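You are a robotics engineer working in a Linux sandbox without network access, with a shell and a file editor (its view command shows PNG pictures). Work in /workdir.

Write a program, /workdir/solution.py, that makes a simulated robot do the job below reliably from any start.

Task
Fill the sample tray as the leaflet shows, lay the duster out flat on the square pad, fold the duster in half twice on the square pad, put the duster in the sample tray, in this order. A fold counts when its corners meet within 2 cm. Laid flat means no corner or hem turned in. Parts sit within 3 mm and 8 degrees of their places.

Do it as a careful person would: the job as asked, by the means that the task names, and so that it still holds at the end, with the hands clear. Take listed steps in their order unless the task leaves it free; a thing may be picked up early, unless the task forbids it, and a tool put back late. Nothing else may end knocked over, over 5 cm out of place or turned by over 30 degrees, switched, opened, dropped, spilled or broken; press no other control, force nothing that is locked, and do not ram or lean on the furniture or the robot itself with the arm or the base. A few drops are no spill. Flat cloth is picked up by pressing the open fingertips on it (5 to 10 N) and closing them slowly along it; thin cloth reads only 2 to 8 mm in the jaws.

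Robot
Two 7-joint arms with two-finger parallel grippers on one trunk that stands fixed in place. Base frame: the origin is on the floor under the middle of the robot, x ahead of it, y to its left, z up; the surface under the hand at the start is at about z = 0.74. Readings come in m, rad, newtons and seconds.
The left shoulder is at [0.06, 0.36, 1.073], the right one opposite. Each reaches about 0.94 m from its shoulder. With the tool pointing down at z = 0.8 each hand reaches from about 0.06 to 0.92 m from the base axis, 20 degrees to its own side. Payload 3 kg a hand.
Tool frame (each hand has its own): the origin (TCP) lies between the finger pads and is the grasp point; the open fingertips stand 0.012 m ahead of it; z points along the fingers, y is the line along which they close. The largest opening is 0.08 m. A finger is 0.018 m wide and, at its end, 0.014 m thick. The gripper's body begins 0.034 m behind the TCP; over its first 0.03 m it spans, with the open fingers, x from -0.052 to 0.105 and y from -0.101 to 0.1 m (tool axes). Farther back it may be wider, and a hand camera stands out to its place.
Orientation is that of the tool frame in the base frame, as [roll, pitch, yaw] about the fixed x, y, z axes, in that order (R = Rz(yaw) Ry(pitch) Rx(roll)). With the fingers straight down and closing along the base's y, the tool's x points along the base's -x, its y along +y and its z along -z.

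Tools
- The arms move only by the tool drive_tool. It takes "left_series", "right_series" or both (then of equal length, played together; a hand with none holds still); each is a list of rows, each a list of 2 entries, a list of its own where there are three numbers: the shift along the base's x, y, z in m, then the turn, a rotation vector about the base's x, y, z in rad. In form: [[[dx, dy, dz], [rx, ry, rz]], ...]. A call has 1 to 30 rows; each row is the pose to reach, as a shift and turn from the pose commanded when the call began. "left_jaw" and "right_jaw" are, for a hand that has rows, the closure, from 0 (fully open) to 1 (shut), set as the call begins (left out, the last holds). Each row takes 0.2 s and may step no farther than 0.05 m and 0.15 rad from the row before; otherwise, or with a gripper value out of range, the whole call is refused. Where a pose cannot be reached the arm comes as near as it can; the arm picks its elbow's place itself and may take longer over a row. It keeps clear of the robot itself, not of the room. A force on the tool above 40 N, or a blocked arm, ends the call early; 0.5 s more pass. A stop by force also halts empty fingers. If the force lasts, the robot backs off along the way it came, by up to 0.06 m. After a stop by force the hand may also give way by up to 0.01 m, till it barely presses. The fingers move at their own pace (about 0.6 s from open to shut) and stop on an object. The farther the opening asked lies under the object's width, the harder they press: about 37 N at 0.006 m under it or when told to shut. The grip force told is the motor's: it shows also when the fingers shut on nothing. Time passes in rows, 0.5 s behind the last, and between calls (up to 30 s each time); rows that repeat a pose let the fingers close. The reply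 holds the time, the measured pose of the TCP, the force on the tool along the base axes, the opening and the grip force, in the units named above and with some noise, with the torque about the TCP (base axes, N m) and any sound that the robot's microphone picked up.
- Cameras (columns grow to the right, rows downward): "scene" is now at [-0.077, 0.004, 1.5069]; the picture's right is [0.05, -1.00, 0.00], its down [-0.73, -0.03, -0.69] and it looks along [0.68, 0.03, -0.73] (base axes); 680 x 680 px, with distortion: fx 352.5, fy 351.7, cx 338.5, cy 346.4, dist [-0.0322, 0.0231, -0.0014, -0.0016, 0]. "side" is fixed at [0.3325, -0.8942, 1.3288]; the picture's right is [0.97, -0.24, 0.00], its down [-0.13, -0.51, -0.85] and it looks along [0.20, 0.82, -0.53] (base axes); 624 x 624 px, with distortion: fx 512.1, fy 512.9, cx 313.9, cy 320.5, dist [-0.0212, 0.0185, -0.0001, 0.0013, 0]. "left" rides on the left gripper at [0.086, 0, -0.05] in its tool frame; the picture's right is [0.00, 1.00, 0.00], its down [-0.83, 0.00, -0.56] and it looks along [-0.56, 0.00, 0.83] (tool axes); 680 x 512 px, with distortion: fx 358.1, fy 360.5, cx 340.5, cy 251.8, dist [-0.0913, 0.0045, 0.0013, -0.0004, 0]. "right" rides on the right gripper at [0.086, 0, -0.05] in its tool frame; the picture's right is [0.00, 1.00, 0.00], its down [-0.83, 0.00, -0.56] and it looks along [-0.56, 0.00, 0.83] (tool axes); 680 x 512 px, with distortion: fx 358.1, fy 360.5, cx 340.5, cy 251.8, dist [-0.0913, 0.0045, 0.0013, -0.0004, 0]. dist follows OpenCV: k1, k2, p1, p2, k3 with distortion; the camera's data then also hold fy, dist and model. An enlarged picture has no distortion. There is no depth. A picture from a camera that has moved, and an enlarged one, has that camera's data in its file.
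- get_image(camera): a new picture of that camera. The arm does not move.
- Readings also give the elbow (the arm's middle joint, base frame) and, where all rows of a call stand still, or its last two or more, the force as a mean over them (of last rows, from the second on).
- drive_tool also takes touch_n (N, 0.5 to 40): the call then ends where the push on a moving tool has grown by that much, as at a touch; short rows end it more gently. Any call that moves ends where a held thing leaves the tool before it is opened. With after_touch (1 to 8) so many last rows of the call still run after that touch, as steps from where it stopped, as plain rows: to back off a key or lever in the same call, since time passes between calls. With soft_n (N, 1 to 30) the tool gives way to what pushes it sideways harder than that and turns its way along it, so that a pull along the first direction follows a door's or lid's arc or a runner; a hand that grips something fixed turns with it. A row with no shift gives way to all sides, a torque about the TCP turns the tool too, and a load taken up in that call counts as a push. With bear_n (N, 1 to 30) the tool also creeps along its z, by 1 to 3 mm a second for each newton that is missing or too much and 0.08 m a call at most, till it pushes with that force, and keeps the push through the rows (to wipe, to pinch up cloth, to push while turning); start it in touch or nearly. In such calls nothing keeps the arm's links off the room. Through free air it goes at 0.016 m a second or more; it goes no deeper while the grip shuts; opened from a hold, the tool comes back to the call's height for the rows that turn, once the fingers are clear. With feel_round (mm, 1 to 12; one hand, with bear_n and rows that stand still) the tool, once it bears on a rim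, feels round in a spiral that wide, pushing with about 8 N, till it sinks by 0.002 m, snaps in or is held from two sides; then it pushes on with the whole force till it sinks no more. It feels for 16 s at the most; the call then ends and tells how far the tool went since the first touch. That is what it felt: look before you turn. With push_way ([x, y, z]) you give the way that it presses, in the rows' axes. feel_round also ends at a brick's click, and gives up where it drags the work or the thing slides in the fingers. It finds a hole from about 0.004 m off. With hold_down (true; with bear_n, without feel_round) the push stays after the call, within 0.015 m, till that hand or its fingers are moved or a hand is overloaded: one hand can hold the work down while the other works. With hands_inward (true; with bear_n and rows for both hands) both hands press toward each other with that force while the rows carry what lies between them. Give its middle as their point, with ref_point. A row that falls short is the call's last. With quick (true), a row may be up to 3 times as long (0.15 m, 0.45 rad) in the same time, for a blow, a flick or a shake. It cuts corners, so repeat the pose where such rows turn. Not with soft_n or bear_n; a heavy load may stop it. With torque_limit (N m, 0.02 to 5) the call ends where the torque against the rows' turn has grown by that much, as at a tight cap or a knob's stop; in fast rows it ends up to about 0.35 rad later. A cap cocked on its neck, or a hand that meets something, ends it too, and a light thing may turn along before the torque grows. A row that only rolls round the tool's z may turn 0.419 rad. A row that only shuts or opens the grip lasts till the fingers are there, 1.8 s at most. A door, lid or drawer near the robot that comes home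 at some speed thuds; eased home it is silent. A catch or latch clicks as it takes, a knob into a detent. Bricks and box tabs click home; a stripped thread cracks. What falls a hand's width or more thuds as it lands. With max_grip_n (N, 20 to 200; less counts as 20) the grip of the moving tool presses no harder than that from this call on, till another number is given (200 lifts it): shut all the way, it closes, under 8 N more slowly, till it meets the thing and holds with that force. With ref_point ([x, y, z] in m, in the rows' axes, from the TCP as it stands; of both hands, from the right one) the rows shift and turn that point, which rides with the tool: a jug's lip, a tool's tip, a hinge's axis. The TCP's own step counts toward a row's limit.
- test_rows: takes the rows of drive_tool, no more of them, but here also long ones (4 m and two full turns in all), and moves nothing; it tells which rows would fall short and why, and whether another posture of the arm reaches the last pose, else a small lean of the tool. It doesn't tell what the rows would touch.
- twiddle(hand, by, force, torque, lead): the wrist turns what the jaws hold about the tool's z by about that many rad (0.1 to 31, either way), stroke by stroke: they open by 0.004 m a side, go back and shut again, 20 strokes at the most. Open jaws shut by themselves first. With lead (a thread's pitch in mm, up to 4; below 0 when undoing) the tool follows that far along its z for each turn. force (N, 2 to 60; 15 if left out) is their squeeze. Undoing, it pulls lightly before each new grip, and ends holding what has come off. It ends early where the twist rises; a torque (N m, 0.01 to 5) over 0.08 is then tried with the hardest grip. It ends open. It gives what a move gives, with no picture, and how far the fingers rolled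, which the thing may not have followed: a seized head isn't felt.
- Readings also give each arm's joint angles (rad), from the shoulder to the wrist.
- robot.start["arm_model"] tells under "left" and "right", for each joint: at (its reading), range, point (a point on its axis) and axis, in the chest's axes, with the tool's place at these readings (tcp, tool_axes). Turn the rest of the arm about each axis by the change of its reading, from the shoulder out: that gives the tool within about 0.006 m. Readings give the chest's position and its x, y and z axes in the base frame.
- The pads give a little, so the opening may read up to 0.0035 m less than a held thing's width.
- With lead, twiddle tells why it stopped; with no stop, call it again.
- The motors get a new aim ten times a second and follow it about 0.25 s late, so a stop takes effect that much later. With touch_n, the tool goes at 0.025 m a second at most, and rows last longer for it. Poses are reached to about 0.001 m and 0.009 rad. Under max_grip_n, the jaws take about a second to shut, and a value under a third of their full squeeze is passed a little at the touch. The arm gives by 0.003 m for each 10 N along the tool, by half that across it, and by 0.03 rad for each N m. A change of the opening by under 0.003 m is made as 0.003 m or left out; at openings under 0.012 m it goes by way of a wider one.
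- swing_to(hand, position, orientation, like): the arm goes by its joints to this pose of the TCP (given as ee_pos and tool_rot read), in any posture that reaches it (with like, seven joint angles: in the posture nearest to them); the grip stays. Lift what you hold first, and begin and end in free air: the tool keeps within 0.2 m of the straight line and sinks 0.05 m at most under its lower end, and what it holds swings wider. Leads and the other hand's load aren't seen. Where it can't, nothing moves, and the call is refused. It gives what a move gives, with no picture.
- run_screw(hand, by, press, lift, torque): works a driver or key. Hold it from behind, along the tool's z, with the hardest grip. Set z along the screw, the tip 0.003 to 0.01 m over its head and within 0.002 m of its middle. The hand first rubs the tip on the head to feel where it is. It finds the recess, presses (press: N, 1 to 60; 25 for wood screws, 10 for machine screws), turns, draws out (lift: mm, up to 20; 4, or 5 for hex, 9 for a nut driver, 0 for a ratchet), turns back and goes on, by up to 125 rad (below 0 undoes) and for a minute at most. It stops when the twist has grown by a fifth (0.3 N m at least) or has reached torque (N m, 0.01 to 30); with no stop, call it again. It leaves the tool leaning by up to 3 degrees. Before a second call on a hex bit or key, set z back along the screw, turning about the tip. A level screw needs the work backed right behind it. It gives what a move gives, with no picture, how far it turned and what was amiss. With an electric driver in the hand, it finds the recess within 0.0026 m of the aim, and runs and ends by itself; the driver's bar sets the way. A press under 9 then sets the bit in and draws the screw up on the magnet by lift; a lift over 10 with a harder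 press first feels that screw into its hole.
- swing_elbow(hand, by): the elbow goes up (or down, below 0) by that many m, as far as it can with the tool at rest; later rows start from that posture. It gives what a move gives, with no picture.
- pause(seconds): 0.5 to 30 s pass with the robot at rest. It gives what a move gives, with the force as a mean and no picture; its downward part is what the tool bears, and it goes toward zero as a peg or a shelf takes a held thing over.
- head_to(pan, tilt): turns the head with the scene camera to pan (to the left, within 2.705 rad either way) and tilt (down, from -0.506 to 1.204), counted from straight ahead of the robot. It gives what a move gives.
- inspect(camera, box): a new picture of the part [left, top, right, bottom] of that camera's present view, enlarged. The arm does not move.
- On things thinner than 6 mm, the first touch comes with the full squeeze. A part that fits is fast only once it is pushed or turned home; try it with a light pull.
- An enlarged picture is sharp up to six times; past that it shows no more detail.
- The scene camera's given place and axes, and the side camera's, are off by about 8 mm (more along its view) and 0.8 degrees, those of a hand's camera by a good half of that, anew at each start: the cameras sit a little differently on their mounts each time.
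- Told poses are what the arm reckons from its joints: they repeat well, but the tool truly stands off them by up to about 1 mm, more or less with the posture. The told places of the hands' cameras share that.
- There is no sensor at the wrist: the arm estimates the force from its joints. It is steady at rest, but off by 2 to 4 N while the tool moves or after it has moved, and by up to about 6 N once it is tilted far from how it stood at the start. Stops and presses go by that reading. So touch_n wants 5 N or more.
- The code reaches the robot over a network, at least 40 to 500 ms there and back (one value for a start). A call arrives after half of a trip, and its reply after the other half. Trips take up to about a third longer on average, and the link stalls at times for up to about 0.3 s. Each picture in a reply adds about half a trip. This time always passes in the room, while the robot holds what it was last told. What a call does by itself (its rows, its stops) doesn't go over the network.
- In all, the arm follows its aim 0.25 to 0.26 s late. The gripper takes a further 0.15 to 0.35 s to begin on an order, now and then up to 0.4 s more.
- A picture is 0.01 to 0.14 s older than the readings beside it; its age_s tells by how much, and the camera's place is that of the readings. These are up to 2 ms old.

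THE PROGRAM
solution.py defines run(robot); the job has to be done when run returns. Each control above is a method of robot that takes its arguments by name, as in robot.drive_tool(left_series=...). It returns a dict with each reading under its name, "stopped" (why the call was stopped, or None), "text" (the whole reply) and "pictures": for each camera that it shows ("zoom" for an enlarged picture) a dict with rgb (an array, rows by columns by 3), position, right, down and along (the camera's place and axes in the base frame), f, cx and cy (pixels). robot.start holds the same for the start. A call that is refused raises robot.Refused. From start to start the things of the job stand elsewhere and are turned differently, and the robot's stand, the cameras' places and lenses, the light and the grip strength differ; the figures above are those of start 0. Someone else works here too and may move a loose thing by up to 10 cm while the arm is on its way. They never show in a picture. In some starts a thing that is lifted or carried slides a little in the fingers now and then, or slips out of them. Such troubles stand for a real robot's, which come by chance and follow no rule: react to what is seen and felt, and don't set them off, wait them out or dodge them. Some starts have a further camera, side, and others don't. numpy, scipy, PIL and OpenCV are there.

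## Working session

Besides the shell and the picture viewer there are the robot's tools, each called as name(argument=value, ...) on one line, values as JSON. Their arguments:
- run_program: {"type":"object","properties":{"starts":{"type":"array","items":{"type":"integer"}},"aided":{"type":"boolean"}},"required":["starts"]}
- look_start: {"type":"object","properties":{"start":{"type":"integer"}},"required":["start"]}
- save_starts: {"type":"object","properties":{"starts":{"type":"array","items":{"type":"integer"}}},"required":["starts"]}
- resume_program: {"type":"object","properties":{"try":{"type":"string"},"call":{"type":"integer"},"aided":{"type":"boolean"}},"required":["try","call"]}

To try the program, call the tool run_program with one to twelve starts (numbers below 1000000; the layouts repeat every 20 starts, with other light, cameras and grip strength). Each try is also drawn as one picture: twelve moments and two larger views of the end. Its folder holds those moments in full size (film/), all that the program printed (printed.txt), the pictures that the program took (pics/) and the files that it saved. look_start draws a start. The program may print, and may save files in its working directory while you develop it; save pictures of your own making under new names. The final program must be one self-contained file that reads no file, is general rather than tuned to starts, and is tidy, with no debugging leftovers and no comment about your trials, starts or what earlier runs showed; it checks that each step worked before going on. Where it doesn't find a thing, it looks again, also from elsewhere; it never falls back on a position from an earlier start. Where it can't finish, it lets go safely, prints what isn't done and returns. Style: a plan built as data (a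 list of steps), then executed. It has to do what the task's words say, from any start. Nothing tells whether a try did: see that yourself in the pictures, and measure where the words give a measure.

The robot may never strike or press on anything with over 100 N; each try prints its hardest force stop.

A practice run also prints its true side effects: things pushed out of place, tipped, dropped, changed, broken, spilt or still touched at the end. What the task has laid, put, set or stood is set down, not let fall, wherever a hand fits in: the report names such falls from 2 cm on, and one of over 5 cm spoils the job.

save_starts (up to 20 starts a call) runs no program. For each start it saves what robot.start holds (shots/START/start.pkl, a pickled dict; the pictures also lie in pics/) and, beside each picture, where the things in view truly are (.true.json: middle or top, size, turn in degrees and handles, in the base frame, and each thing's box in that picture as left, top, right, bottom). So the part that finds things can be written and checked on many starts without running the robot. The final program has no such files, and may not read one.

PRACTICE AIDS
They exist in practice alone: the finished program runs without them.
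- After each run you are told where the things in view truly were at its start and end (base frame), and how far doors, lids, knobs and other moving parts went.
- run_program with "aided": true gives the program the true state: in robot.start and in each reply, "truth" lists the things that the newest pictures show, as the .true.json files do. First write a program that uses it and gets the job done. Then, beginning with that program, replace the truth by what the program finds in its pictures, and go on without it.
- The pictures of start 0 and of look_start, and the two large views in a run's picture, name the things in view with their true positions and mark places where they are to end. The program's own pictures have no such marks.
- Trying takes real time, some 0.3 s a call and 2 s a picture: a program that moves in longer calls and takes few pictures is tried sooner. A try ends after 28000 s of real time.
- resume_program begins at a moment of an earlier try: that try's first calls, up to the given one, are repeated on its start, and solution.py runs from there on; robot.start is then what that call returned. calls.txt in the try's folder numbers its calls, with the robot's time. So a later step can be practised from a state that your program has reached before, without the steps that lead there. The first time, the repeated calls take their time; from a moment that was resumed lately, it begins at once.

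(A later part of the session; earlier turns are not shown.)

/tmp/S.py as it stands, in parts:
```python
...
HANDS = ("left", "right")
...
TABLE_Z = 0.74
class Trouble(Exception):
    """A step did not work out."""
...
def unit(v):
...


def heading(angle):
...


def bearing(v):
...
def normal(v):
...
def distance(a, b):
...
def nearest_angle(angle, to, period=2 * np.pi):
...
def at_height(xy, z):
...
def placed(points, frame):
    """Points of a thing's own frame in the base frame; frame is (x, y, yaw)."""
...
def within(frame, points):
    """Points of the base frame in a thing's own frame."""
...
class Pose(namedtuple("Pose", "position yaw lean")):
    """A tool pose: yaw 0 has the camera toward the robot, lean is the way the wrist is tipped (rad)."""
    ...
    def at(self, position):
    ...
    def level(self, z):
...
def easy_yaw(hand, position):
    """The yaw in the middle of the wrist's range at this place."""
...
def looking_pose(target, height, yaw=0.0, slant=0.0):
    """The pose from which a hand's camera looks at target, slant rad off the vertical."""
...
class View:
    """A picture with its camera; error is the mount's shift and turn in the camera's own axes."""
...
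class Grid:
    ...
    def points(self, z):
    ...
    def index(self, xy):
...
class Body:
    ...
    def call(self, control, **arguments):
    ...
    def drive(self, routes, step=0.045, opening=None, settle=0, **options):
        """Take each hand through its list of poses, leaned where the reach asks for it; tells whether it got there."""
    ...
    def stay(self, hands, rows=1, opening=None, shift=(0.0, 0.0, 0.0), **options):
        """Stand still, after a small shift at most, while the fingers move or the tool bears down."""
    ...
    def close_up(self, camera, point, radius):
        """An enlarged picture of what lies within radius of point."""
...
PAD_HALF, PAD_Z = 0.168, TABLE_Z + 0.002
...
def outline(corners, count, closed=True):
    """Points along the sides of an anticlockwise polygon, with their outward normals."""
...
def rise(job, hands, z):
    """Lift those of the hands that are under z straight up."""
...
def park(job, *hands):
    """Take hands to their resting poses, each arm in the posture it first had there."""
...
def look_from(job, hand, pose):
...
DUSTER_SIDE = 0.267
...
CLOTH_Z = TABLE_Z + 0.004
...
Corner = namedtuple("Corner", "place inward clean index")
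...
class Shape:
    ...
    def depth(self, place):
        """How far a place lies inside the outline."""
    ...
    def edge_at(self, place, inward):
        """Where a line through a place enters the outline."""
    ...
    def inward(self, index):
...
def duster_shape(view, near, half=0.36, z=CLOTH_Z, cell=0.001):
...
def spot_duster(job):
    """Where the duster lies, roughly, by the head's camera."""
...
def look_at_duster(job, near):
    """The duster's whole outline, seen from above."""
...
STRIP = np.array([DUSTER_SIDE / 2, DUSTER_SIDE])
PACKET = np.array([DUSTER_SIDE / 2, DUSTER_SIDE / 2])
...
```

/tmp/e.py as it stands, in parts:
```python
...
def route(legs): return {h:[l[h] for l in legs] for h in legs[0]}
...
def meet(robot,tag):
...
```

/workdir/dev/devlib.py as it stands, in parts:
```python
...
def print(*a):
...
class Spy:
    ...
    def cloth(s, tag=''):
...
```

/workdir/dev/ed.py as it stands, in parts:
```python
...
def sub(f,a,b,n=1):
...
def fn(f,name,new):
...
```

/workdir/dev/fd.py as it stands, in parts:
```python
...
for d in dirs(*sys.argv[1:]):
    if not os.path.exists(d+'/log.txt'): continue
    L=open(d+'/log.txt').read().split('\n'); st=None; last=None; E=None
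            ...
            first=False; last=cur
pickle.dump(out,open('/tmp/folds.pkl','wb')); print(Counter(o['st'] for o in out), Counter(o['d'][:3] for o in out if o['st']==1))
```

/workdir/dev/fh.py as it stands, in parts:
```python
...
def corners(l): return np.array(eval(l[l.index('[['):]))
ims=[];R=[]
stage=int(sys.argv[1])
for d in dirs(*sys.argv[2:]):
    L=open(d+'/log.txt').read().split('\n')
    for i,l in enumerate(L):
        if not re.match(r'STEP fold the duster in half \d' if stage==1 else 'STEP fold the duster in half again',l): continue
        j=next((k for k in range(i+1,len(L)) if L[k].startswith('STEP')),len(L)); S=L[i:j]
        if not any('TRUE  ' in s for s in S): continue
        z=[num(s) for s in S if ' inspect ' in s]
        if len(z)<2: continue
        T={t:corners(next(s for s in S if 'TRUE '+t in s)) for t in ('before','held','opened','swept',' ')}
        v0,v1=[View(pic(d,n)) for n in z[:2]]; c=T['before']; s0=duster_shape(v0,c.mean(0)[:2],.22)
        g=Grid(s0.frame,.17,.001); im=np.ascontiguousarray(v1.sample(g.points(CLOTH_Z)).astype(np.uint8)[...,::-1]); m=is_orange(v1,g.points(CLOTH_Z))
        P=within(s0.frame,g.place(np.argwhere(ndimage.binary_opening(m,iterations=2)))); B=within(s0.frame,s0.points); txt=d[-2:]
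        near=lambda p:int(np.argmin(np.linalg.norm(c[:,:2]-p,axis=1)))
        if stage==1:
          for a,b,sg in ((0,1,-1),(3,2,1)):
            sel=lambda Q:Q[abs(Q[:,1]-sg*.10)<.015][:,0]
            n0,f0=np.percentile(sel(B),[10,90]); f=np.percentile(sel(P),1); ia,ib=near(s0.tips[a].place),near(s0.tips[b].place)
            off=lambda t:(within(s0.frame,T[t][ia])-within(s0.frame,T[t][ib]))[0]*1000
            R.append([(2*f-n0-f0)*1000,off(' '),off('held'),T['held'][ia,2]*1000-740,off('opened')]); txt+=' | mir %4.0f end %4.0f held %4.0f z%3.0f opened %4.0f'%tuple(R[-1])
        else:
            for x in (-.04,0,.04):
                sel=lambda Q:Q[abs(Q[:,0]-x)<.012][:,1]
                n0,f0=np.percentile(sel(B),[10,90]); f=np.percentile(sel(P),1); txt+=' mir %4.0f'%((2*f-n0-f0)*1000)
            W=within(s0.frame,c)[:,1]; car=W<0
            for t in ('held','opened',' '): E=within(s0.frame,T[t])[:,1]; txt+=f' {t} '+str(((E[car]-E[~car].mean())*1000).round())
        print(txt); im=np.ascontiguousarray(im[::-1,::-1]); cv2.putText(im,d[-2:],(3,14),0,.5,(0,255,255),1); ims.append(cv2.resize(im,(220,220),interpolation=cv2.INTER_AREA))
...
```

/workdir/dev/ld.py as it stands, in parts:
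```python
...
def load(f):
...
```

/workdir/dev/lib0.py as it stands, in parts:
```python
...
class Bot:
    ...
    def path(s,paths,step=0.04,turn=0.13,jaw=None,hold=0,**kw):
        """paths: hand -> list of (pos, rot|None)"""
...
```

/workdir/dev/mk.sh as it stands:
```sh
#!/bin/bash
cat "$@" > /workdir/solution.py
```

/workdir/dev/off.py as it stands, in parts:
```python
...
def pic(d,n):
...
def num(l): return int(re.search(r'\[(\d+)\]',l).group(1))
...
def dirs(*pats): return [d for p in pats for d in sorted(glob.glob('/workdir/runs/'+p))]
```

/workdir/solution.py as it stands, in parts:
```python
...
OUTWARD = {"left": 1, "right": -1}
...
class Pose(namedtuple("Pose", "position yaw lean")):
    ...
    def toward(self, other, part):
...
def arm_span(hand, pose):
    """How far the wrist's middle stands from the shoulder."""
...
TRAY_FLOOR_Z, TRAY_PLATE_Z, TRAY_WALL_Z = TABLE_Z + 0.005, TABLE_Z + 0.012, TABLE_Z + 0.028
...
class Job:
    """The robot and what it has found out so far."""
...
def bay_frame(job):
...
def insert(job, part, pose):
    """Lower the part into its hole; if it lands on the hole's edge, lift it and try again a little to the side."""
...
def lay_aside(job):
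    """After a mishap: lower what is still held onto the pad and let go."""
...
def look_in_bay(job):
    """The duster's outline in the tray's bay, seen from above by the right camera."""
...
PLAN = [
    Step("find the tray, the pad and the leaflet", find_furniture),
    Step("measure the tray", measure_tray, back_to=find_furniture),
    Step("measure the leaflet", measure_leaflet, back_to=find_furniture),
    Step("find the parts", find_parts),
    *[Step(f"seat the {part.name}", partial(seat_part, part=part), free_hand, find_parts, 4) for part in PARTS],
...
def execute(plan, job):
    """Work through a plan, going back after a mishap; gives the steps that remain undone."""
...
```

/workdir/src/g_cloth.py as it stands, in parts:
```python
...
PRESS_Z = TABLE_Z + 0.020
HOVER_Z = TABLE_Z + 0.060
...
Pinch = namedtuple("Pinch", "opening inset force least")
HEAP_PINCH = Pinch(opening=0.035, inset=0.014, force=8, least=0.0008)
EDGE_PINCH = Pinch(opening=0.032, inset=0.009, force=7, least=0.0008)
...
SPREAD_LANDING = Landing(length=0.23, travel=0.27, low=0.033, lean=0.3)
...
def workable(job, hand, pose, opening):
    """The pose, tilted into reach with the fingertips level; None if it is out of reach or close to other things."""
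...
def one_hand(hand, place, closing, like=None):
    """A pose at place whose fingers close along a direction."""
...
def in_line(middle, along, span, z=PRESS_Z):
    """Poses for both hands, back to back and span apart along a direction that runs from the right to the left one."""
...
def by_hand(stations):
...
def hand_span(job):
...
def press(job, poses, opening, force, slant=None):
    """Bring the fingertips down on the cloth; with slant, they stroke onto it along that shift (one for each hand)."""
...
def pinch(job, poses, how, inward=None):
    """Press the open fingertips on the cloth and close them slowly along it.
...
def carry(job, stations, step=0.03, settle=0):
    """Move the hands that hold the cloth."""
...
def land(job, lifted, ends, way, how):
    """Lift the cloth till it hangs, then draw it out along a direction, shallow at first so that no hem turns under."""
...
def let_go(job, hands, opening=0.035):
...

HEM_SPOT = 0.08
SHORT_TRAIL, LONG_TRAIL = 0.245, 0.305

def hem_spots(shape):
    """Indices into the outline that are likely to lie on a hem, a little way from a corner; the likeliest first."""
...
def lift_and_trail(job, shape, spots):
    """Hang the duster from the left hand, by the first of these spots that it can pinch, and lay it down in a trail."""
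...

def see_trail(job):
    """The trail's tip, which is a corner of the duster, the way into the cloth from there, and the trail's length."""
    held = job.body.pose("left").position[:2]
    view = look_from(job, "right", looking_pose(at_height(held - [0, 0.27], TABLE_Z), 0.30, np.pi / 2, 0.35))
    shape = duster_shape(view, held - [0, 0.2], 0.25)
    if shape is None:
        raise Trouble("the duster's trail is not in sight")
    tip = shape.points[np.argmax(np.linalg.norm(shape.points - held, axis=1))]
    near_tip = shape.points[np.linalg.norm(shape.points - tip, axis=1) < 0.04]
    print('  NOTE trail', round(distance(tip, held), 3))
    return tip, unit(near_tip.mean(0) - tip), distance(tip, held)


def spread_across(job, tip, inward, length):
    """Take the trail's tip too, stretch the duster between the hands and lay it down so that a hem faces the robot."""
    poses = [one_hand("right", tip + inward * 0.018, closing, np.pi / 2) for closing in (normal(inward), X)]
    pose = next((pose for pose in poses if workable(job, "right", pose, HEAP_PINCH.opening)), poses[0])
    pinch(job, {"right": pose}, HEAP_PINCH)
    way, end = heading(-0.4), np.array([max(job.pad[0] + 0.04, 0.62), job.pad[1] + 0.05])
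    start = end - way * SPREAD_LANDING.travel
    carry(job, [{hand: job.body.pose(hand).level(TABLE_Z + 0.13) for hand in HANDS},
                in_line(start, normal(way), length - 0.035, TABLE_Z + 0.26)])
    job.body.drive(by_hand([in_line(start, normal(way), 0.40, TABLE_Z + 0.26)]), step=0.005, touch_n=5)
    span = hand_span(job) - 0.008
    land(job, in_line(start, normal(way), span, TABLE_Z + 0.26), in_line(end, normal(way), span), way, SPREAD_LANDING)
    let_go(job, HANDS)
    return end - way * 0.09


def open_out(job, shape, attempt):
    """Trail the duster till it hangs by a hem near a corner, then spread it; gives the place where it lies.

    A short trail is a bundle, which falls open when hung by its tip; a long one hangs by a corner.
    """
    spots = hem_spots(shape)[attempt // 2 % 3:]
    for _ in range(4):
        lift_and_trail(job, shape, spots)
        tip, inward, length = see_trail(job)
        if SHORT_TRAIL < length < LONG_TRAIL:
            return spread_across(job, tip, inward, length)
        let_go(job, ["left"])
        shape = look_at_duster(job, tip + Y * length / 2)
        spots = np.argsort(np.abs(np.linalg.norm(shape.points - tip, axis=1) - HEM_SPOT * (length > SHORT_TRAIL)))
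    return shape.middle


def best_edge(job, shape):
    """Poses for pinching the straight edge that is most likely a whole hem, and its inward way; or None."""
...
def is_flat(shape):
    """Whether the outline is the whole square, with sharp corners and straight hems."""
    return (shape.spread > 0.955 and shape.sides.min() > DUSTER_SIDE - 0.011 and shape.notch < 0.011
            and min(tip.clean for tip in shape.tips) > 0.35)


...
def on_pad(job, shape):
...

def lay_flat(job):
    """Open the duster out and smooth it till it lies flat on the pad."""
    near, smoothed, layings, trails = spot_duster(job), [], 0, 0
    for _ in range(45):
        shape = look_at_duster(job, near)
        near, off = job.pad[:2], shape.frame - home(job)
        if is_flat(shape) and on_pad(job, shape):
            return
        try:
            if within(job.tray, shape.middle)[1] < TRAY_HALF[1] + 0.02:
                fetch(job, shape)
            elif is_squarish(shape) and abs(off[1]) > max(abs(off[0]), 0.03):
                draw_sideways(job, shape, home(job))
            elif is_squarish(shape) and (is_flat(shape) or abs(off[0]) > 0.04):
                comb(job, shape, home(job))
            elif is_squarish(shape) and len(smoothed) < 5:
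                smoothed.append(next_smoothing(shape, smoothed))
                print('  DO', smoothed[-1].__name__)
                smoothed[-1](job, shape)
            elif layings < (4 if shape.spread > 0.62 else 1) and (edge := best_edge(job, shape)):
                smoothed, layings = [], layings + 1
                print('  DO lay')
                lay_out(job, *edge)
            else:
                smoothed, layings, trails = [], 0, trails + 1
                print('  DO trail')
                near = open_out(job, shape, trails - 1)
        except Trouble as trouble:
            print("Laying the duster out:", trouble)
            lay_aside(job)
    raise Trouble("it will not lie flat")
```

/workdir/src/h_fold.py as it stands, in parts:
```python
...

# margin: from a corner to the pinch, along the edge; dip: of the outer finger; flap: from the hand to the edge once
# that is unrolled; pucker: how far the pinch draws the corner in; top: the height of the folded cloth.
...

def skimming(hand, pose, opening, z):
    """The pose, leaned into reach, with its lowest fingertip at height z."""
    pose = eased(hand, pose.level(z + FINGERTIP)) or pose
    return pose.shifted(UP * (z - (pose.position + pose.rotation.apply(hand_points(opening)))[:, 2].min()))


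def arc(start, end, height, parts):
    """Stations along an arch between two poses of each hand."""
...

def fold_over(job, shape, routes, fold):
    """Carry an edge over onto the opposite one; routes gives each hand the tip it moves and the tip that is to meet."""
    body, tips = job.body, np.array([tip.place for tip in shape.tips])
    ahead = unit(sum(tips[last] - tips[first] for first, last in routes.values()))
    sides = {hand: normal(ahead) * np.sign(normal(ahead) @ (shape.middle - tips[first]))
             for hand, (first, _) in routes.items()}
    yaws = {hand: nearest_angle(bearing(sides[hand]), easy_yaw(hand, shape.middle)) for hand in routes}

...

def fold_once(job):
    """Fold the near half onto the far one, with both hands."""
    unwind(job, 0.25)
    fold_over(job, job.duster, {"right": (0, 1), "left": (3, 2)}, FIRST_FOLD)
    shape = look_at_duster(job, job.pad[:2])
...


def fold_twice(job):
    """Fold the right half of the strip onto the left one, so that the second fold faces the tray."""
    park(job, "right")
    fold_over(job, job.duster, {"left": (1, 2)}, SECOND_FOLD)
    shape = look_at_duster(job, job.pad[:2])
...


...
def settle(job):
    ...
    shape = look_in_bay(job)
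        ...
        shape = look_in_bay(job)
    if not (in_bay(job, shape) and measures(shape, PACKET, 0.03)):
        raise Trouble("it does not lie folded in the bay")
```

View /workdir/view/a.png

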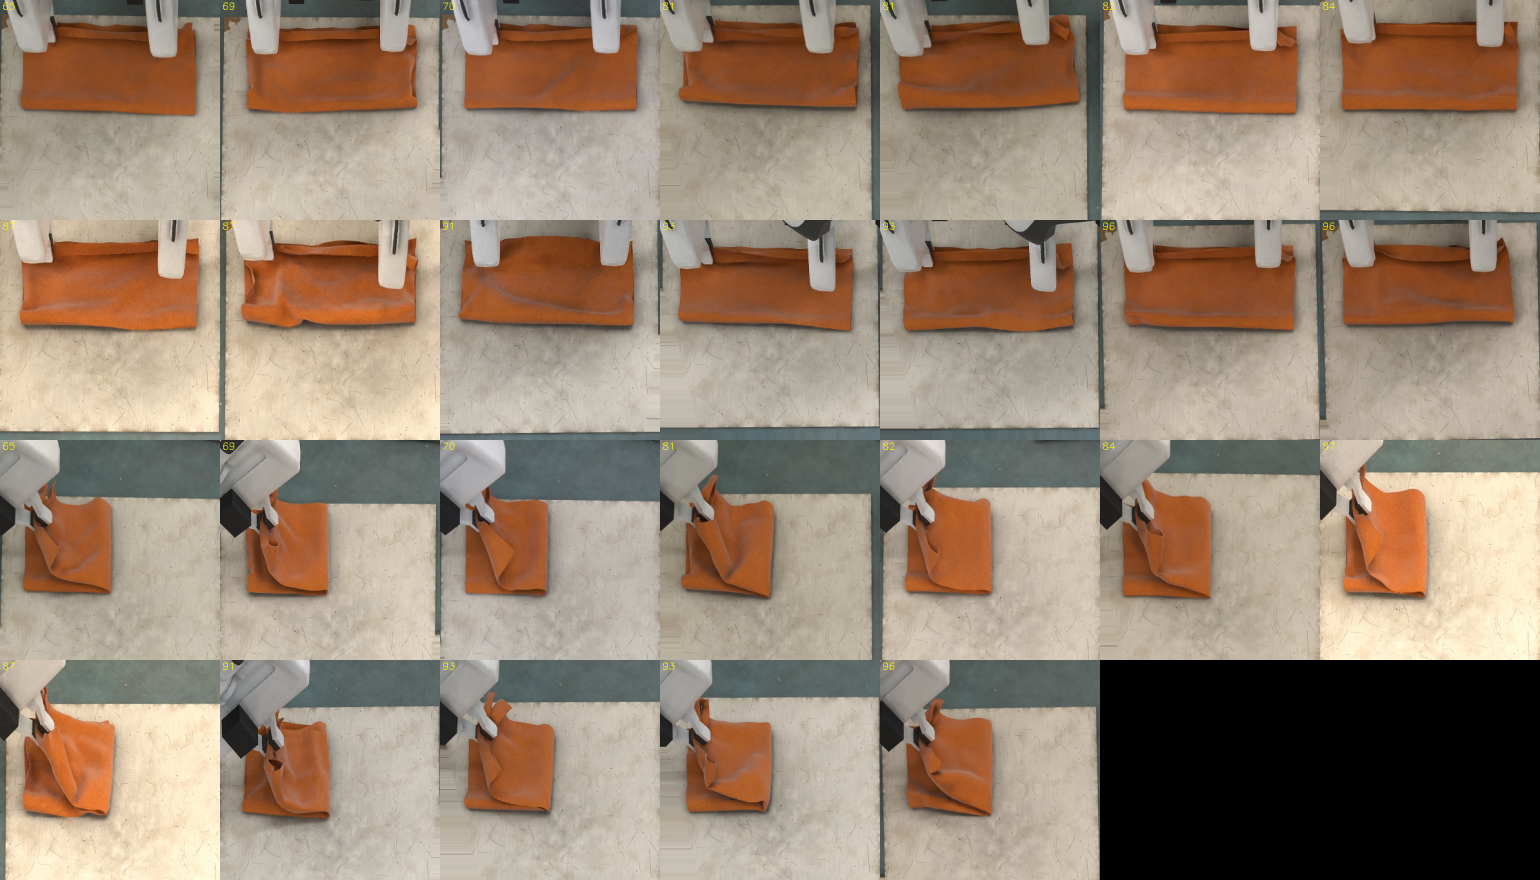

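```bash
cd /workdir/dev; cat > fh2.py <<'E'
from off import *
def corners(l): return np.array(eval(l[l.index('[['):]))
for stage in (1,2):
  R=[]
  for d in dirs(*sys.argv[1:]):
    L=open(d+'/log.txt').read().split('\n')
    for i,l in enumerate(L):
        if not re.match(r'STEP fold the duster in half \d' if stage==1 else 'STEP fold the duster in half again',l): continue
        j=next((k for k in range(i+1,len(L)) if L[k].startswith('STEP')),len(L)); S=L[i:j]
        z=[num(s) for s in S if ' inspect ' in s]
        if not any('TRUE  ' in s for s in S) or len(z)<2: continue
        T={t:corners(next(s for s in S if 'TRUE '+t in s)) for t in ('before',' ')}; c=T['before']
        s0,s1=[duster_shape(View(pic(d,n)),c.mean(0)[:2],.22) for n in z[:2]]
        ahead=heading(s0.frame[2]+(stage-1)*np.pi/2); W=within(s0.frame,c); E=within(s0.frame,T[' '])
        for place in ([(0,-.0885),(0,.0885)] if stage==1 else [(.007,0)]):
            p=placed(place,s0.frame); mir=(2*s1.edge_at(p,ahead)-s0.edge_at(p,ahead)-s0.edge_at(p,-ahead))@ahead
            if stage==1: side=W[:,1]*place[1]>0; e=E[side&(W[:,0]<0)].mean(0)-E[side&(W[:,0]>0)].mean(0); R.append([mir,*e,place[1]])
            elif d[-2:]!='91': R.append([mir,*(E[W[:,1]<0].mean(0)-E[W[:,1]>0].mean(0))[::-1],0])
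  R=np.array(R)*1000; k=np.polyfit(R[:,0],R[:,1],1); print(stage,k,(np.polyval(k,R[:,0])-R[:,1]).std(),R[:,1].std(),'aside',R[R[:,3]<=0,2].round(),R[R[:,3]>0,2].round()); print(R[:,0].round(),R[:,1].round())
E
python fh2.py '062*'; python fd.py '06[012]*' '05[89]*'; cat > fv.py <<'E'
from off import *
D=pickle.load(open('/tmp/folds.pkl','rb'))
for st in (1,2):
  rows=[]
  for o in D:
    if o['st']!=st: continue
    b,a,c=o['b'],o['a'],o['ca']; H=np.linalg.norm(c[:,None,:2]-c[None,:,:2],axis=-1)
    h=H.max() if st==2 else np.sort(H,1)[:,1].max(); size=STRIP if st==1 else PACKET
    beyond=max(-b.depth(p) for p in a.points)
    rows.append((round(h*1000),o['d'].replace('_start',' '),'out %.0f'%(beyond*1000),(2000*a.half).round().astype(int),(a.sides*1000).round().astype(int),'area %.2f'%(a.spread*DUSTER_SIDE**2/size.prod()),'n%.0f'%(a.notch*1000),'c',min(round(t.clean,1) for t in a.tips)))
  print(st)
  for r in sorted(rows,key=lambda r:r[0]): print(*r)
E
python fv.py
```

```text
1 [ 0.49 -3.03] 5.540820846157933 7.73894076252734 aside [-3.  2. -2. -4. -3.  8.  0.  2.  1.  6.  1. -1. -3. -0.] [ -4.   0.   0.  -6.  -1.  -0.  -2.  -2.  -6. -19.  -9.   0.  -6.  -4.]
[-5. -3.  3.  0.  1.  6. 17. 22.  9. 13. -6. -4. -3.  5.  4. 20. 22. 17. 17. 31.  5. 27.  2.  3.  6. 16. 34. 17.] [-1. -4. -8.  2. -3.  1.  2.  8. -3. 12. -7. -2. -4. -0. -9.  5. -6. 13.  3.  5.  1. 12. -3. -5. -1.  2. 23. 18.]
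2 [ 0.86 -0.65] 3.370220896872962 6.205387077789558 aside [-7.  3. -3. -3. -4. -2.  1.  6.  3. -2.  3.] []
[-0.  6.  9. -2.  0. -1. 12. -7. -7. -3. -5.] [ 2. -2. 14. -1. -5. -3. 10. -6. -4. -3. -5.]
Counter({3: 38, 1: 24, 2: 23}) Counter({'062': 14, '061': 10})
1
3 061 60 out 4 [134 268] [130 264 135 268] area 0.99 n4 c 0.8
4 061 63 out 6 [130 269] [123 267 129 269] area 0.95 n2 c 0.9
4 061 71 out 5 [133 269] [128 267 129 271] area 0.98 n6 c 0.5
4 061 73 out 7 [135 270] [136 266 132 269] area 0.98 n9 c 0.4
4 062 70 out 3 [134 266] [128 265 133 266] area 0.98 n2 c 0.8
4 062 84 out 4 [134 270] [130 267 131 272] area 1.00 n3 c 0.8
5 062 93 out 4 [132 267] [128 263 128 268] area 0.96 n3 c 0.8
6 062 65 out 4 [132 267] [132 264 128 267] area 0.98 n3 c 0.8
6 062 96 out 6 [131 271] [130 270 120 271] area 0.96 n4 c 0.8
8 061 62 out 6 [135 271] [130 267 130 272] area 0.99 n4 c 0.7
8 061 69 out 12 [133 270] [136 263 131 273] area 0.94 n13 c 0.4
8 062 69 out 10 [134 270] [126 262 130 270] area 0.97 n5 c 0.6
9 062 87 out 8 [135 271] [131 262 130 272] area 0.99 n5 c 0.3
10 062 81 out 12 [134 271] [128 260 128 272] area 0.98 n4 c 0.5
11 061 67 out 8 [134 272] [132 269 123 275] area 0.98 n5 c 0.5
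11 062 82 out 5 [135 271] [134 262 128 272] area 0.99 n6 c 0.7
12 062 81 out 18 [137 272] [132 259 131 273] area 1.00 n4 c 0.5
14 061 61 out 15 [136 267] [137 258 124 267] area 0.96 n6 c 0.6
14 062 87 out 12 [136 270] [119 264 132 271] area 0.96 n6 c 0.6
15 062 93 out 17 [134 268] [132 252 133 268] area 0.96 n7 c 0.3
16 061 69 out 17 [137 270] [125 258 138 268] area 0.97 n8 c 0.7
20 061 76 out 16 [139 267] [132 258 139 268] area 0.98 n10 c 0.7
20 062 91 out 25 [141 270] [133 261 115 267] area 1.00 n2 c 0.0
23 062 96 out 28 [142 270] [138 248 139 271] area 1.04 n5 c 0.4
2
9 062 69 out 10 [140 136] [137 134 137 126] area 1.04 n2 c 0.3
9 062 84 out 4 [138 136] [138 136 130 134] area 1.02 n4 c 0.8
10 062 82 out 5 [137 135] [138 127 133 135] area 0.99 n5 c 0.7
12 062 87 out 11 [140 142] [138 134 124 141] area 1.06 n4 c 0.4
13 061 63 out 16 [140 142] [136 138 139 111] area 1.05 n2 c 0.1
13 062 93 out 6 [135 136] [136 131 133 130] area 0.99 n3 c 0.3
14 062 70 out 14 [138 137] [139 138 132 135] area 1.04 n2 c 0.8
14 062 93 out 6 [134 136] [134 134 124 127] area 0.99 n2 c 0.4
15 061 73 out 21 [143 145] [138 131 128 143] area 1.08 n4 c 0.0
15 062 81 out 4 [138 137] [140 135 121 133] area 0.99 n4 c 0.2
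16 062 96 out 8 [139 136] [139 134 122 132] area 1.02 n3 c 0.5
16 058 9 out 13 [141 143] [139 142 109 143] area 1.10 n4 c 0.0
16 059 9 out 10 [139 143] [139 142 125 136] area 1.06 n4 c 0.5
17 061 71 out 19 [138 145] [138 142 117 144] area 1.06 n6 c 0.2
18 061 62 out 15 [141 143] [139 143 117 141] area 1.08 n3 c 0.0
18 062 65 out 8 [135 139] [137 129 128 133] area 1.00 n3 c 0.2
20 061 69 out 16 [139 145] [127 148 117 133] area 1.05 n8 c 0.0
22 061 60 out 26 [150 148] [139 133 121 146] area 1.12 n3 c 0.0
22 061 61 out 13 [135 136] [136 128 133 132] area 0.97 n5 c 0.5
23 061 67 out 17 [137 144] [138 139 126 146] area 1.04 n5 c 0.7
28 062 87 out 9 [144 141] [131 130 139 132] area 1.06 n3 c 0.3
42 061 76 out 20 [154 138] [136 131 151 123] area 1.11 n1 c 0.3
48 062 91 out 18 [151 139] [140 143 124 128] area 1.09 n8 c 0.4
```

```bash
cd /workdir/dev; cat ed.py; cat > /tmp/edit1.py <<'E'
from ed import *
g='../src/g_cloth.py'; h='../src/h_fold.py'
fn(g,'see_trail','''def see_trail(job):
    """The outline of the trail, and its tip, which is a corner of the duster."""
    held = job.body.pose("left").position[:2]
    view = look_from(job, "right", looking_pose(at_height(held - [0, 0.27], TABLE_Z), 0.30, np.pi / 2, 0.35))
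    shape = duster_shape(view, held - [0, 0.2], 0.25)
    if shape is None:
        raise Trouble("the duster's trail is not in sight")
    index = int(np.argmax(np.linalg.norm(shape.points - held, axis=1)))
    tip = shape.points[index]
    near_tip = shape.points[np.linalg.norm(shape.points - tip, axis=1) < 0.04]
    print('  NOTE trail', round(distance(tip, held), 3))
    return shape, Corner(tip, unit(near_tip.mean(0) - tip), 0.0, index)


def tip_grips(tip):
    """Poses for the right hand that take the very tip of a trail."""
    return [one_hand("right", tip.place + tip.inward * 0.018, closing, np.pi / 2) for closing in (normal(tip.inward), X)]


def hem_grips(shape, tip):
    """Poses for the right hand that take a hem beside the tip of a trail, the one that runs out wider first."""
    held = unit(shape.middle - tip.place)
    spots = [int(tip.index + way * TRAIL_HEM_SPOT / shape.STEP) % len(shape.points) for way in (1, -1)]
    spots.sort(key=lambda i: unit(shape.points[i] - tip.place) @ held)
    print('  NOTE hem')
    return [one_hand("right", shape.points[i] + shape.inward(i) * EDGE_PINCH.inset, shape.inward(i), np.pi / 2) for i in spots]
''')
fn(g,'spread_across','''def spread_across(job, grips):
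    """Take the trail's far end too, stretch the duster between the hands and lay it down so that a hem faces the robot."""
    pose = next((pose for pose in grips if workable(job, "right", pose, HEAP_PINCH.opening)), grips[0])
    pinch(job, {"right": pose}, HEAP_PINCH)
    way, end = heading(-0.4), np.array([max(job.pad[0] + 0.04, 0.62), job.pad[1] + 0.05])
    start = end - way * SPREAD_LANDING.travel
    carry(job, [{hand: job.body.pose(hand).level(TABLE_Z + 0.13) for hand in HANDS},
                in_line(start, normal(way), hand_span(job) - 0.017, TABLE_Z + 0.26)])
    job.body.drive(by_hand([in_line(start, normal(way), 0.40, TABLE_Z + 0.26)]), step=0.005, touch_n=5)
    span = hand_span(job) - 0.008
    print('  NOTE span', round(span, 3))
    land(job, in_line(start, normal(way), span, TABLE_Z + 0.26), in_line(end, normal(way), span), way, SPREAD_LANDING)
    let_go(job, HANDS)
    return end - way * 0.09
''')
fn(g,'open_out','''def open_out(job, shape, attempt):
    """Spread the duster between a corner and a spot on a hem across from it; gives the place where it lies.

    A short trail is a bundle, which falls open when hung by its tip; a long one hangs by a corner, else by a hem.
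    """
    spots = hem_spots(shape)[attempt // 2 % 3:]
    for _ in range(3):
        lift_and_trail(job, shape, spots)
        trail, tip = see_trail(job)
        length = distance(tip.place, job.body.pose("left").position[:2])
        if length > SHORT_TRAIL:
            return spread_across(job, hem_grips(trail, tip) if length > LONG_TRAIL else tip_grips(tip))
        let_go(job, ["left"])
        shape = look_at_duster(job, tip.place + Y * length / 2)
        spots = np.argsort(np.linalg.norm(shape.points - tip.place, axis=1))
    return shape.middle
''')
sub(g,'HEM_SPOT = 0.08\n','HEM_SPOT, TRAIL_HEM_SPOT = 0.08, 0.055\n')
sub(g,'shape.spread > 0.955 and shape.sides.min() > DUSTER_SIDE - 0.011','shape.spread > 0.94 and shape.sides.min() > DUSTER_SIDE - 0.0115')
sub(g,'''    near, smoothed, layings, trails = spot_duster(job), [], 0, 0
    for _ in range(45):''','''    near, smoothed, laid, trails = spot_duster(job), [], [], 0
    for _ in range(60):''')
sub(g,'''elif layings < (4 if shape.spread > 0.62 else 1) and (edge := best_edge(job, shape)):
                smoothed, layings = [], layings + 1''','''elif worth_laying(shape, laid) and (edge := best_edge(job, shape)):
                smoothed, laid = [], laid + [shape.spread]''')
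sub(g,'smoothed, layings, trails = [], 0, trails + 1','smoothed, laid, trails = [], [], trails + 1')
sub(g,'def lay_flat(job):','''def worth_laying(shape, laid):
    """Whether laying the duster out once more may help, given how far it was spread before each earlier laying."""
    if shape.spread < 0.62:
        return not laid
    return len(laid) < 2 or len(laid) < 5 and (shape.spread > 0.85 or shape.spread > laid[-1] + 0.04)


def lay_flat(job):''')
s=open(h).read(); a=s.index('# margin:'); b=s.index('def skimming')
s=s[:a]+'''# margin: from a corner to the pinch, along the edge; dip: of the outer finger; high, lean: how the hand lets go;
# flap: from the hand to the edge once that is unrolled; pucker: how far the pinch draws the corner in; aside: how far
# the upper half is set to the left; trust: the share of an overshoot seen at the fold that shows at the edge;
# top, size: the height and the outline of the folded cloth.
Fold = namedtuple("Fold", "pinch margin dip high lean flap pucker aside trust top size")
FIRST_FOLD = Fold(Pinch(0.036, 0.011, 7, 0.0008), margin=0.045, dip=0.0, high=0.004, lean=0.2, flap=0.022, pucker=0.003,
                  aside=0.004, trust=0.4, top=PAD_Z + 0.005, size=np.array([0.5, 1.0]) * DUSTER_SIDE)
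SECOND_FOLD = Fold(Pinch(0.046, 0.016, 11, 0.0025), margin=0.06, dip=0.05, high=0.015, lean=0.6, flap=0.037, pucker=0.0,
                   aside=0.0, trust=0.8, top=PAD_Z + 0.010, size=np.array([0.5, 0.5]) * DUSTER_SIDE)
STOP_SHORT = 0.012


def measures(shape, size, slack):
    """Whether the outline is that of neatly stacked layers of this length and width."""
    over = 2 * shape.half - size
    return over.max() < slack and over.min() > -0.012 and shape.spread * DUSTER_SIDE ** 2 > 0.88 * size.prod()


def head_outline(job):
    """The outline as the head's camera sees it, which works while the hands hold the duster."""
    frame = job.duster.frame
    return duster_shape(job.body.close_up("scene", at_height(frame, CLOTH_Z), 0.17), frame, 0.22)


def overshoot(unfolded, folded, place, ahead):
    """How far the carried edge would pass the resting one, abreast of a place, judged by where the fold lies."""
    if unfolded is None or folded is None:
        return -STOP_SHORT
    return (2 * folded.edge_at(place, ahead) - unfolded.edge_at(place, ahead) - unfolded.edge_at(place, -ahead)) @ ahead


'''+s[b:]
open(h,'w').write(s)
fn(h,'fold_over','''def fold_over(job, routes, fold):
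    """Carry an edge over onto the opposite one; routes gives each hand the tip it moves and the tip that is to meet."""
    body, shape = job.body, job.duster
    moving, resting = ({hand: shape.tips[route[end]].place for hand, route in routes.items()} for end in (0, 1))
    ahead = unit(sum(resting[hand] - moving[hand] for hand in routes))
    sides = {hand: normal(ahead) * np.sign(normal(ahead) @ (shape.middle - moving[hand])) for hand in routes}

    def beside(hand, corner, back, inward, lean=0.0):
        yaw = nearest_angle(bearing(sides[hand]), easy_yaw(hand, shape.middle))
        return Pose(at_height(corner - ahead * back + sides[hand] * inward, PRESS_Z + 0.002), yaw, ahead * lean)

    def over(backs, high, lean=0.0):
        return {hand: skimming(hand, beside(hand, resting[hand] + normal(ahead) * fold.aside, back,
                                            fold.margin - fold.pucker, lean), 0.03, fold.top + high)
                for hand, back in zip(routes, np.broadcast_to(backs, len(routes)))}

    park(job, *HANDS)
    body.call("head_to", pan=bearing(job.pad) / 2, tilt=0.87)
    unfolded = head_outline(job)
    grips = {hand: beside(hand, moving[hand], 0.0, fold.margin, -fold.dip) for hand in routes}
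    edges = {hand: shape.edge_at(pose.position[:2], ahead) for hand, pose in grips.items()}
    body.robot.cloth('before')
    pinch(job, {hand: pose.at(at_height(edges[hand] + ahead * fold.pinch.inset, pose.position[2]))
                for hand, pose in grips.items()}, fold.pinch, ahead)
    start = {hand: body.pose(hand) for hand in routes}
    for lean, parts in ((0.0, np.arange(1, 7) / 10), (fold.lean, np.arange(7, 11) / 10)):
        carry(job, arc(start, over(fold.flap + STOP_SHORT, fold.high, lean), 0.075 - fold.high / 2, parts), settle=1)
    folded = head_outline(job)
    past = np.array([overshoot(unfolded, folded, edge, ahead) + STOP_SHORT for edge in edges.values()])
    flaps = fold.flap + np.clip(fold.trust * past, -0.008, STOP_SHORT)
    print('  NOTE past', (past * 1000).round())
    carry(job, [over(flaps, fold.high, fold.lean)], step=0.006, settle=1)
    body.robot.cloth('held')
    body.stay(routes, 2, opening=0.03)
    body.robot.cloth('opened')
    body.drive(by_hand([over(flaps - 0.012, 0.002), over(-0.02, 0.002)]), step=0.008)
    body.robot.cloth('swept')
    press(job, {hand: skimming(hand, beside(hand, corner, 0.022, 0.028), 0.0, fold.top + 0.002)
                for hand, corner in resting.items()}, 0.0, 8, dict.fromkeys(routes, ahead * 0.03))
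    rise(job, routes, HOVER_Z + 0.02)
    check_fold(job, shape, fold)


def check_fold(job, unfolded, fold):
    """The lower half stays put, so an upper half that stands out beyond it or a fold out of place shows in the outline."""
    shape = look_at_duster(job, job.pad[:2])
    beyond = max(-unfolded.depth(point) for point in shape.points)
    print('  NOTE beyond', round(beyond * 1000))
    if beyond > 0.014 or not (measures(shape, fold.size, 0.009) and on_pad(job, shape)):
        raise Trouble("the corners do not meet")
''')
fn(h,'fold_once','''def fold_once(job):
    """Fold the near half onto the far one, with both hands."""
    fold_over(job, {"right": (0, 1), "left": (3, 2)}, FIRST_FOLD)
''')
fn(h,'fold_twice','''def fold_twice(job):
    """Fold the right half of the strip onto the left one, so that the second fold faces the tray."""
    fold_over(job, {"left": (1, 2)}, SECOND_FOLD)
''')
sub(h,'measures(shape, PACKET, 0.03)','measures(shape, SECOND_FOLD.size, 0.03)')
E
python /tmp/edit1.py 2>&1 || PYTHONPATH=. python /tmp/edit1.py; grep -n "def clearance" -A32 ../src/e_parts.py
```

```text
import re
def sub(f,a,b,n=1):
    f='/workdir/src/'+f.replace('.py','')+'.py'; s=open(f).read(); assert a in s,(f,a); open(f,'w').write(s.replace(a,b,n))
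def fn(f,name,new):
    f='/workdir/src/'+f.replace('.py','')+'.py'; s=open(f).read(); m=re.search(r'^def '+name+r'\(.*?(?=^\n\n|\Z)',s,re.S|re.M); assert m,name
    open(f,'w').write(s[:m.start()]+new.strip('\n')+'\n'+s[m.end():] if new else s[:m.start()]+s[m.end()+2:])
Traceback (most recent call last):
  File "/tmp/edit1.py", line 1, in <module>
    from ed import *
ModuleNotFoundError: No module named 'ed'
139:def clearance(job, pose, opening, handled):
140-    """The least gap between the hand and the table, the tray, the leaflet and the parts it does not handle."""
141-    points = pose.position + pose.rotation.apply(hand_points(opening))
142-    z = points[:, 2]
143-    standing = [(place, part.kind, floor_at(job, place)) for part, place in job.loose.items() if part != handled]
144-    standing += [(placed(part.hole, job.tray), part.kind, TRAY_FLOOR_Z) for part in job.seated]
145-    gaps = [z - TABLE_Z, leaflet_gap(job, points) - 0.005,
146-            np.maximum(box_gap(job.tray, TRAY_HALF, points), z - TRAY_PLATE_Z + 0.004),
147-            np.maximum(np.abs(box_gap(bay_frame(job), BAY_HALF - 0.007, points)) - 0.012, z - TRAY_WALL_Z)]
148-    gaps += [np.maximum(np.linalg.norm(points[:, :2] - place, axis=1) - kind.radius, z - floor - kind.height)
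149-             for place, kind, floor in standing]
150-    return float(np.min(gaps))
151-
152-
153-def holding_poses(job, part, place, opening, most=1.0):
154-    """For each tilt of the hand, the roomiest pose in reach that holds a part standing at place, with its merit."""
155-    best, floor, steps = {}, floor_at(job, place), round(most / 0.05)
156-    for tilt, turn in product(np.arange(-steps, steps + 1) * 0.05, np.radians(np.arange(-180, 181, 15))):
157-        yaw = job.tray[2] + np.pi / 2 + turn
158-        pose = Pose(at_height(place, floor + part.kind.grip), yaw, heading(yaw) * tilt)
159-        if in_reach("right", pose) and in_reach("right", pose.shifted(UP * LIFT)):
160-            gap = clearance(job, pose, opening, part)
161-            merit = min(gap, 0.004) - 0.006 * abs(tilt) - 0.0008 * abs(turn)
162-            if gap > 0 and (tilt not in best or merit > best[tilt].merit):
163-                best[tilt] = Option(merit, pose)
164-    return best
165-
166-
167-def grip_opening(part):
168-    return 2 * part.kind.radius + 0.012
169-
170-
171-def release_opening(part):
```

```bash
cd /workdir; cat > dev/e17.py <<'E'
import random
R=random.SystemRandom()
strict=check_fold
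def check_fold(job,unfolded,fold):
    try: strict(job,unfolded,fold)
    except Trouble:
        print('  NOTE strict says no')
        if abs(2*job.duster.half-fold.size).max()>.03: raise
def grip(job,v,z=0.003):
    shape=job.duster; inward=heading(shape.frame[2]+np.pi/2); edge=shape.edge_at(placed((0,-shape.half[1]),shape.frame),inward)
    for hand in ('right','left'):
        if v.startswith('along'):
            how=Pinch(int(v[5:])/1000,.011,9,.0015); pose=Pose(at_height(edge+inward*how.inset,PRESS_Z+z),shape.frame[2]-OUTWARD[hand]*np.pi/2); way=np.zeros(2)
        else:
            how=Pinch(.07,.028,9,.0015); pose=Pose(at_height(edge+inward*how.inset,PRESS_Z+z),shape.frame[2],-inward*.05); way=inward
        if arm_span(hand,pose)<max(.71,arm_span('left',pose.at(at_height(placed((0,-.055),bay_frame(job)),.77)))): break
    park(job,*set(HANDS)-{hand}); pinch(job,{hand:pose},how,way); job.body.robot.cloth('pinched')
    return hand,job.body.pose(hand)._replace(lean=np.zeros(2)),inward,how
def stow2(job):
    body=job.body; v=R.choice(('along40','along60','bite70')); print('  NOTE stow',v); f=job.duster.frame[2]
    hand,start,inward,how=grip(job,v)
    end=Pose(at_height(placed((0,-0.055 if v[0]=='a' else -0.035),bay_frame(job)),TRAY_FLOOR_Z+0.02),start.yaw-f+job.tray[2])
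    stations=[start.toward(end,part).level(TABLE_Z+h)._replace(lean=-inward*lean) for part,h,lean in ((0.08,0.06,0.3),(0.4,.075,0.3),(0.62,.075,0.3),(0.8,0.06,0.3),(0.93,0.04,0.2))]
    carry(job,[{hand:s} for s in stations+[end]],step=0.02); body.robot.cloth('carried')
    body.stay([hand],3,opening=0.04)
    print('STEP settle',body.robot.n); look_in_bay(job)
def unstow(job):
    body=job.body; print('  NOTE stow back'); f=job.duster.frame[2]; hand,start,inward,how=grip(job,'along40',.005)
    x=np.clip(job.pad[0]+.066,0,.64); y=min(job.pad[1]+.01,.16); yaw=start.yaw-f
    carry(job,[{hand:Pose(p,yaw)} for p in ([start.position[0],start.position[1]+.04,TABLE_Z+.11],[start.position[0],start.position[1]+.11,TABLE_Z+.175],[x,y+.15,TABLE_Z+.175])],step=.03,settle=3)
    carry(job,[{hand:Pose([x,y+.15*(1-p),TABLE_Z+.14-.118*p*p],yaw,-Y*.25*np.sin(np.pi*p))} for p in np.linspace(0,1,8)],step=.02); body.robot.cloth('carried')
    body.stay([hand],3,opening=0.04); print('STEP settle',body.robot.n); look_at_duster(job,job.pad[:2]+[.05,.05])
@dev
def run(robot):
    global CAP; CAP=2700
    job=Job(robot)
    head=[s for s in PLAN[:-6] if 'seat' not in s.name and 'parts' not in s.name and 'filled' not in s.name]+[PLAN[-6]]
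    execute(head,job); print('frames',job.tray,job.pad,job.leaflet,job.body.camera_error)
    for cycle in range(3):
        undone=execute(PLAN[-5:-2],job); print('NOTE undone',[s.name for s in undone])
        if undone: break
        try:
            for i in range(5):
                print('STEP put',robot.n); stow2(job)
                if time.time()-_T0>CAP-200 or not measures(job.duster,SECOND_FOLD.size,.04) or i==4: break
                print('STEP put',robot.n); unstow(job)
                if not measures(job.duster,SECOND_FOLD.size,.04): break
        except Trouble as t: print('Could not',t); lay_aside(job)
        if time.time()-_T0>CAP-600: break
    park(job,*HANDS)
E
dev/mk.sh src/*.py dev/devlib.py dev/e17.py; python -c "
import ast,sys; sys.path.insert(0,'.'); import solution as s; print([x.name for x in s.PLAN[-6:]])"; grep -n "STRIP\|PACKET\b" solution.py
```

```text
['measure the pad', 'lay the duster flat on the pad', 'fold the duster in half', 'fold the duster in half again', 'put the duster in the tray', 'settle the duster in the tray']
```

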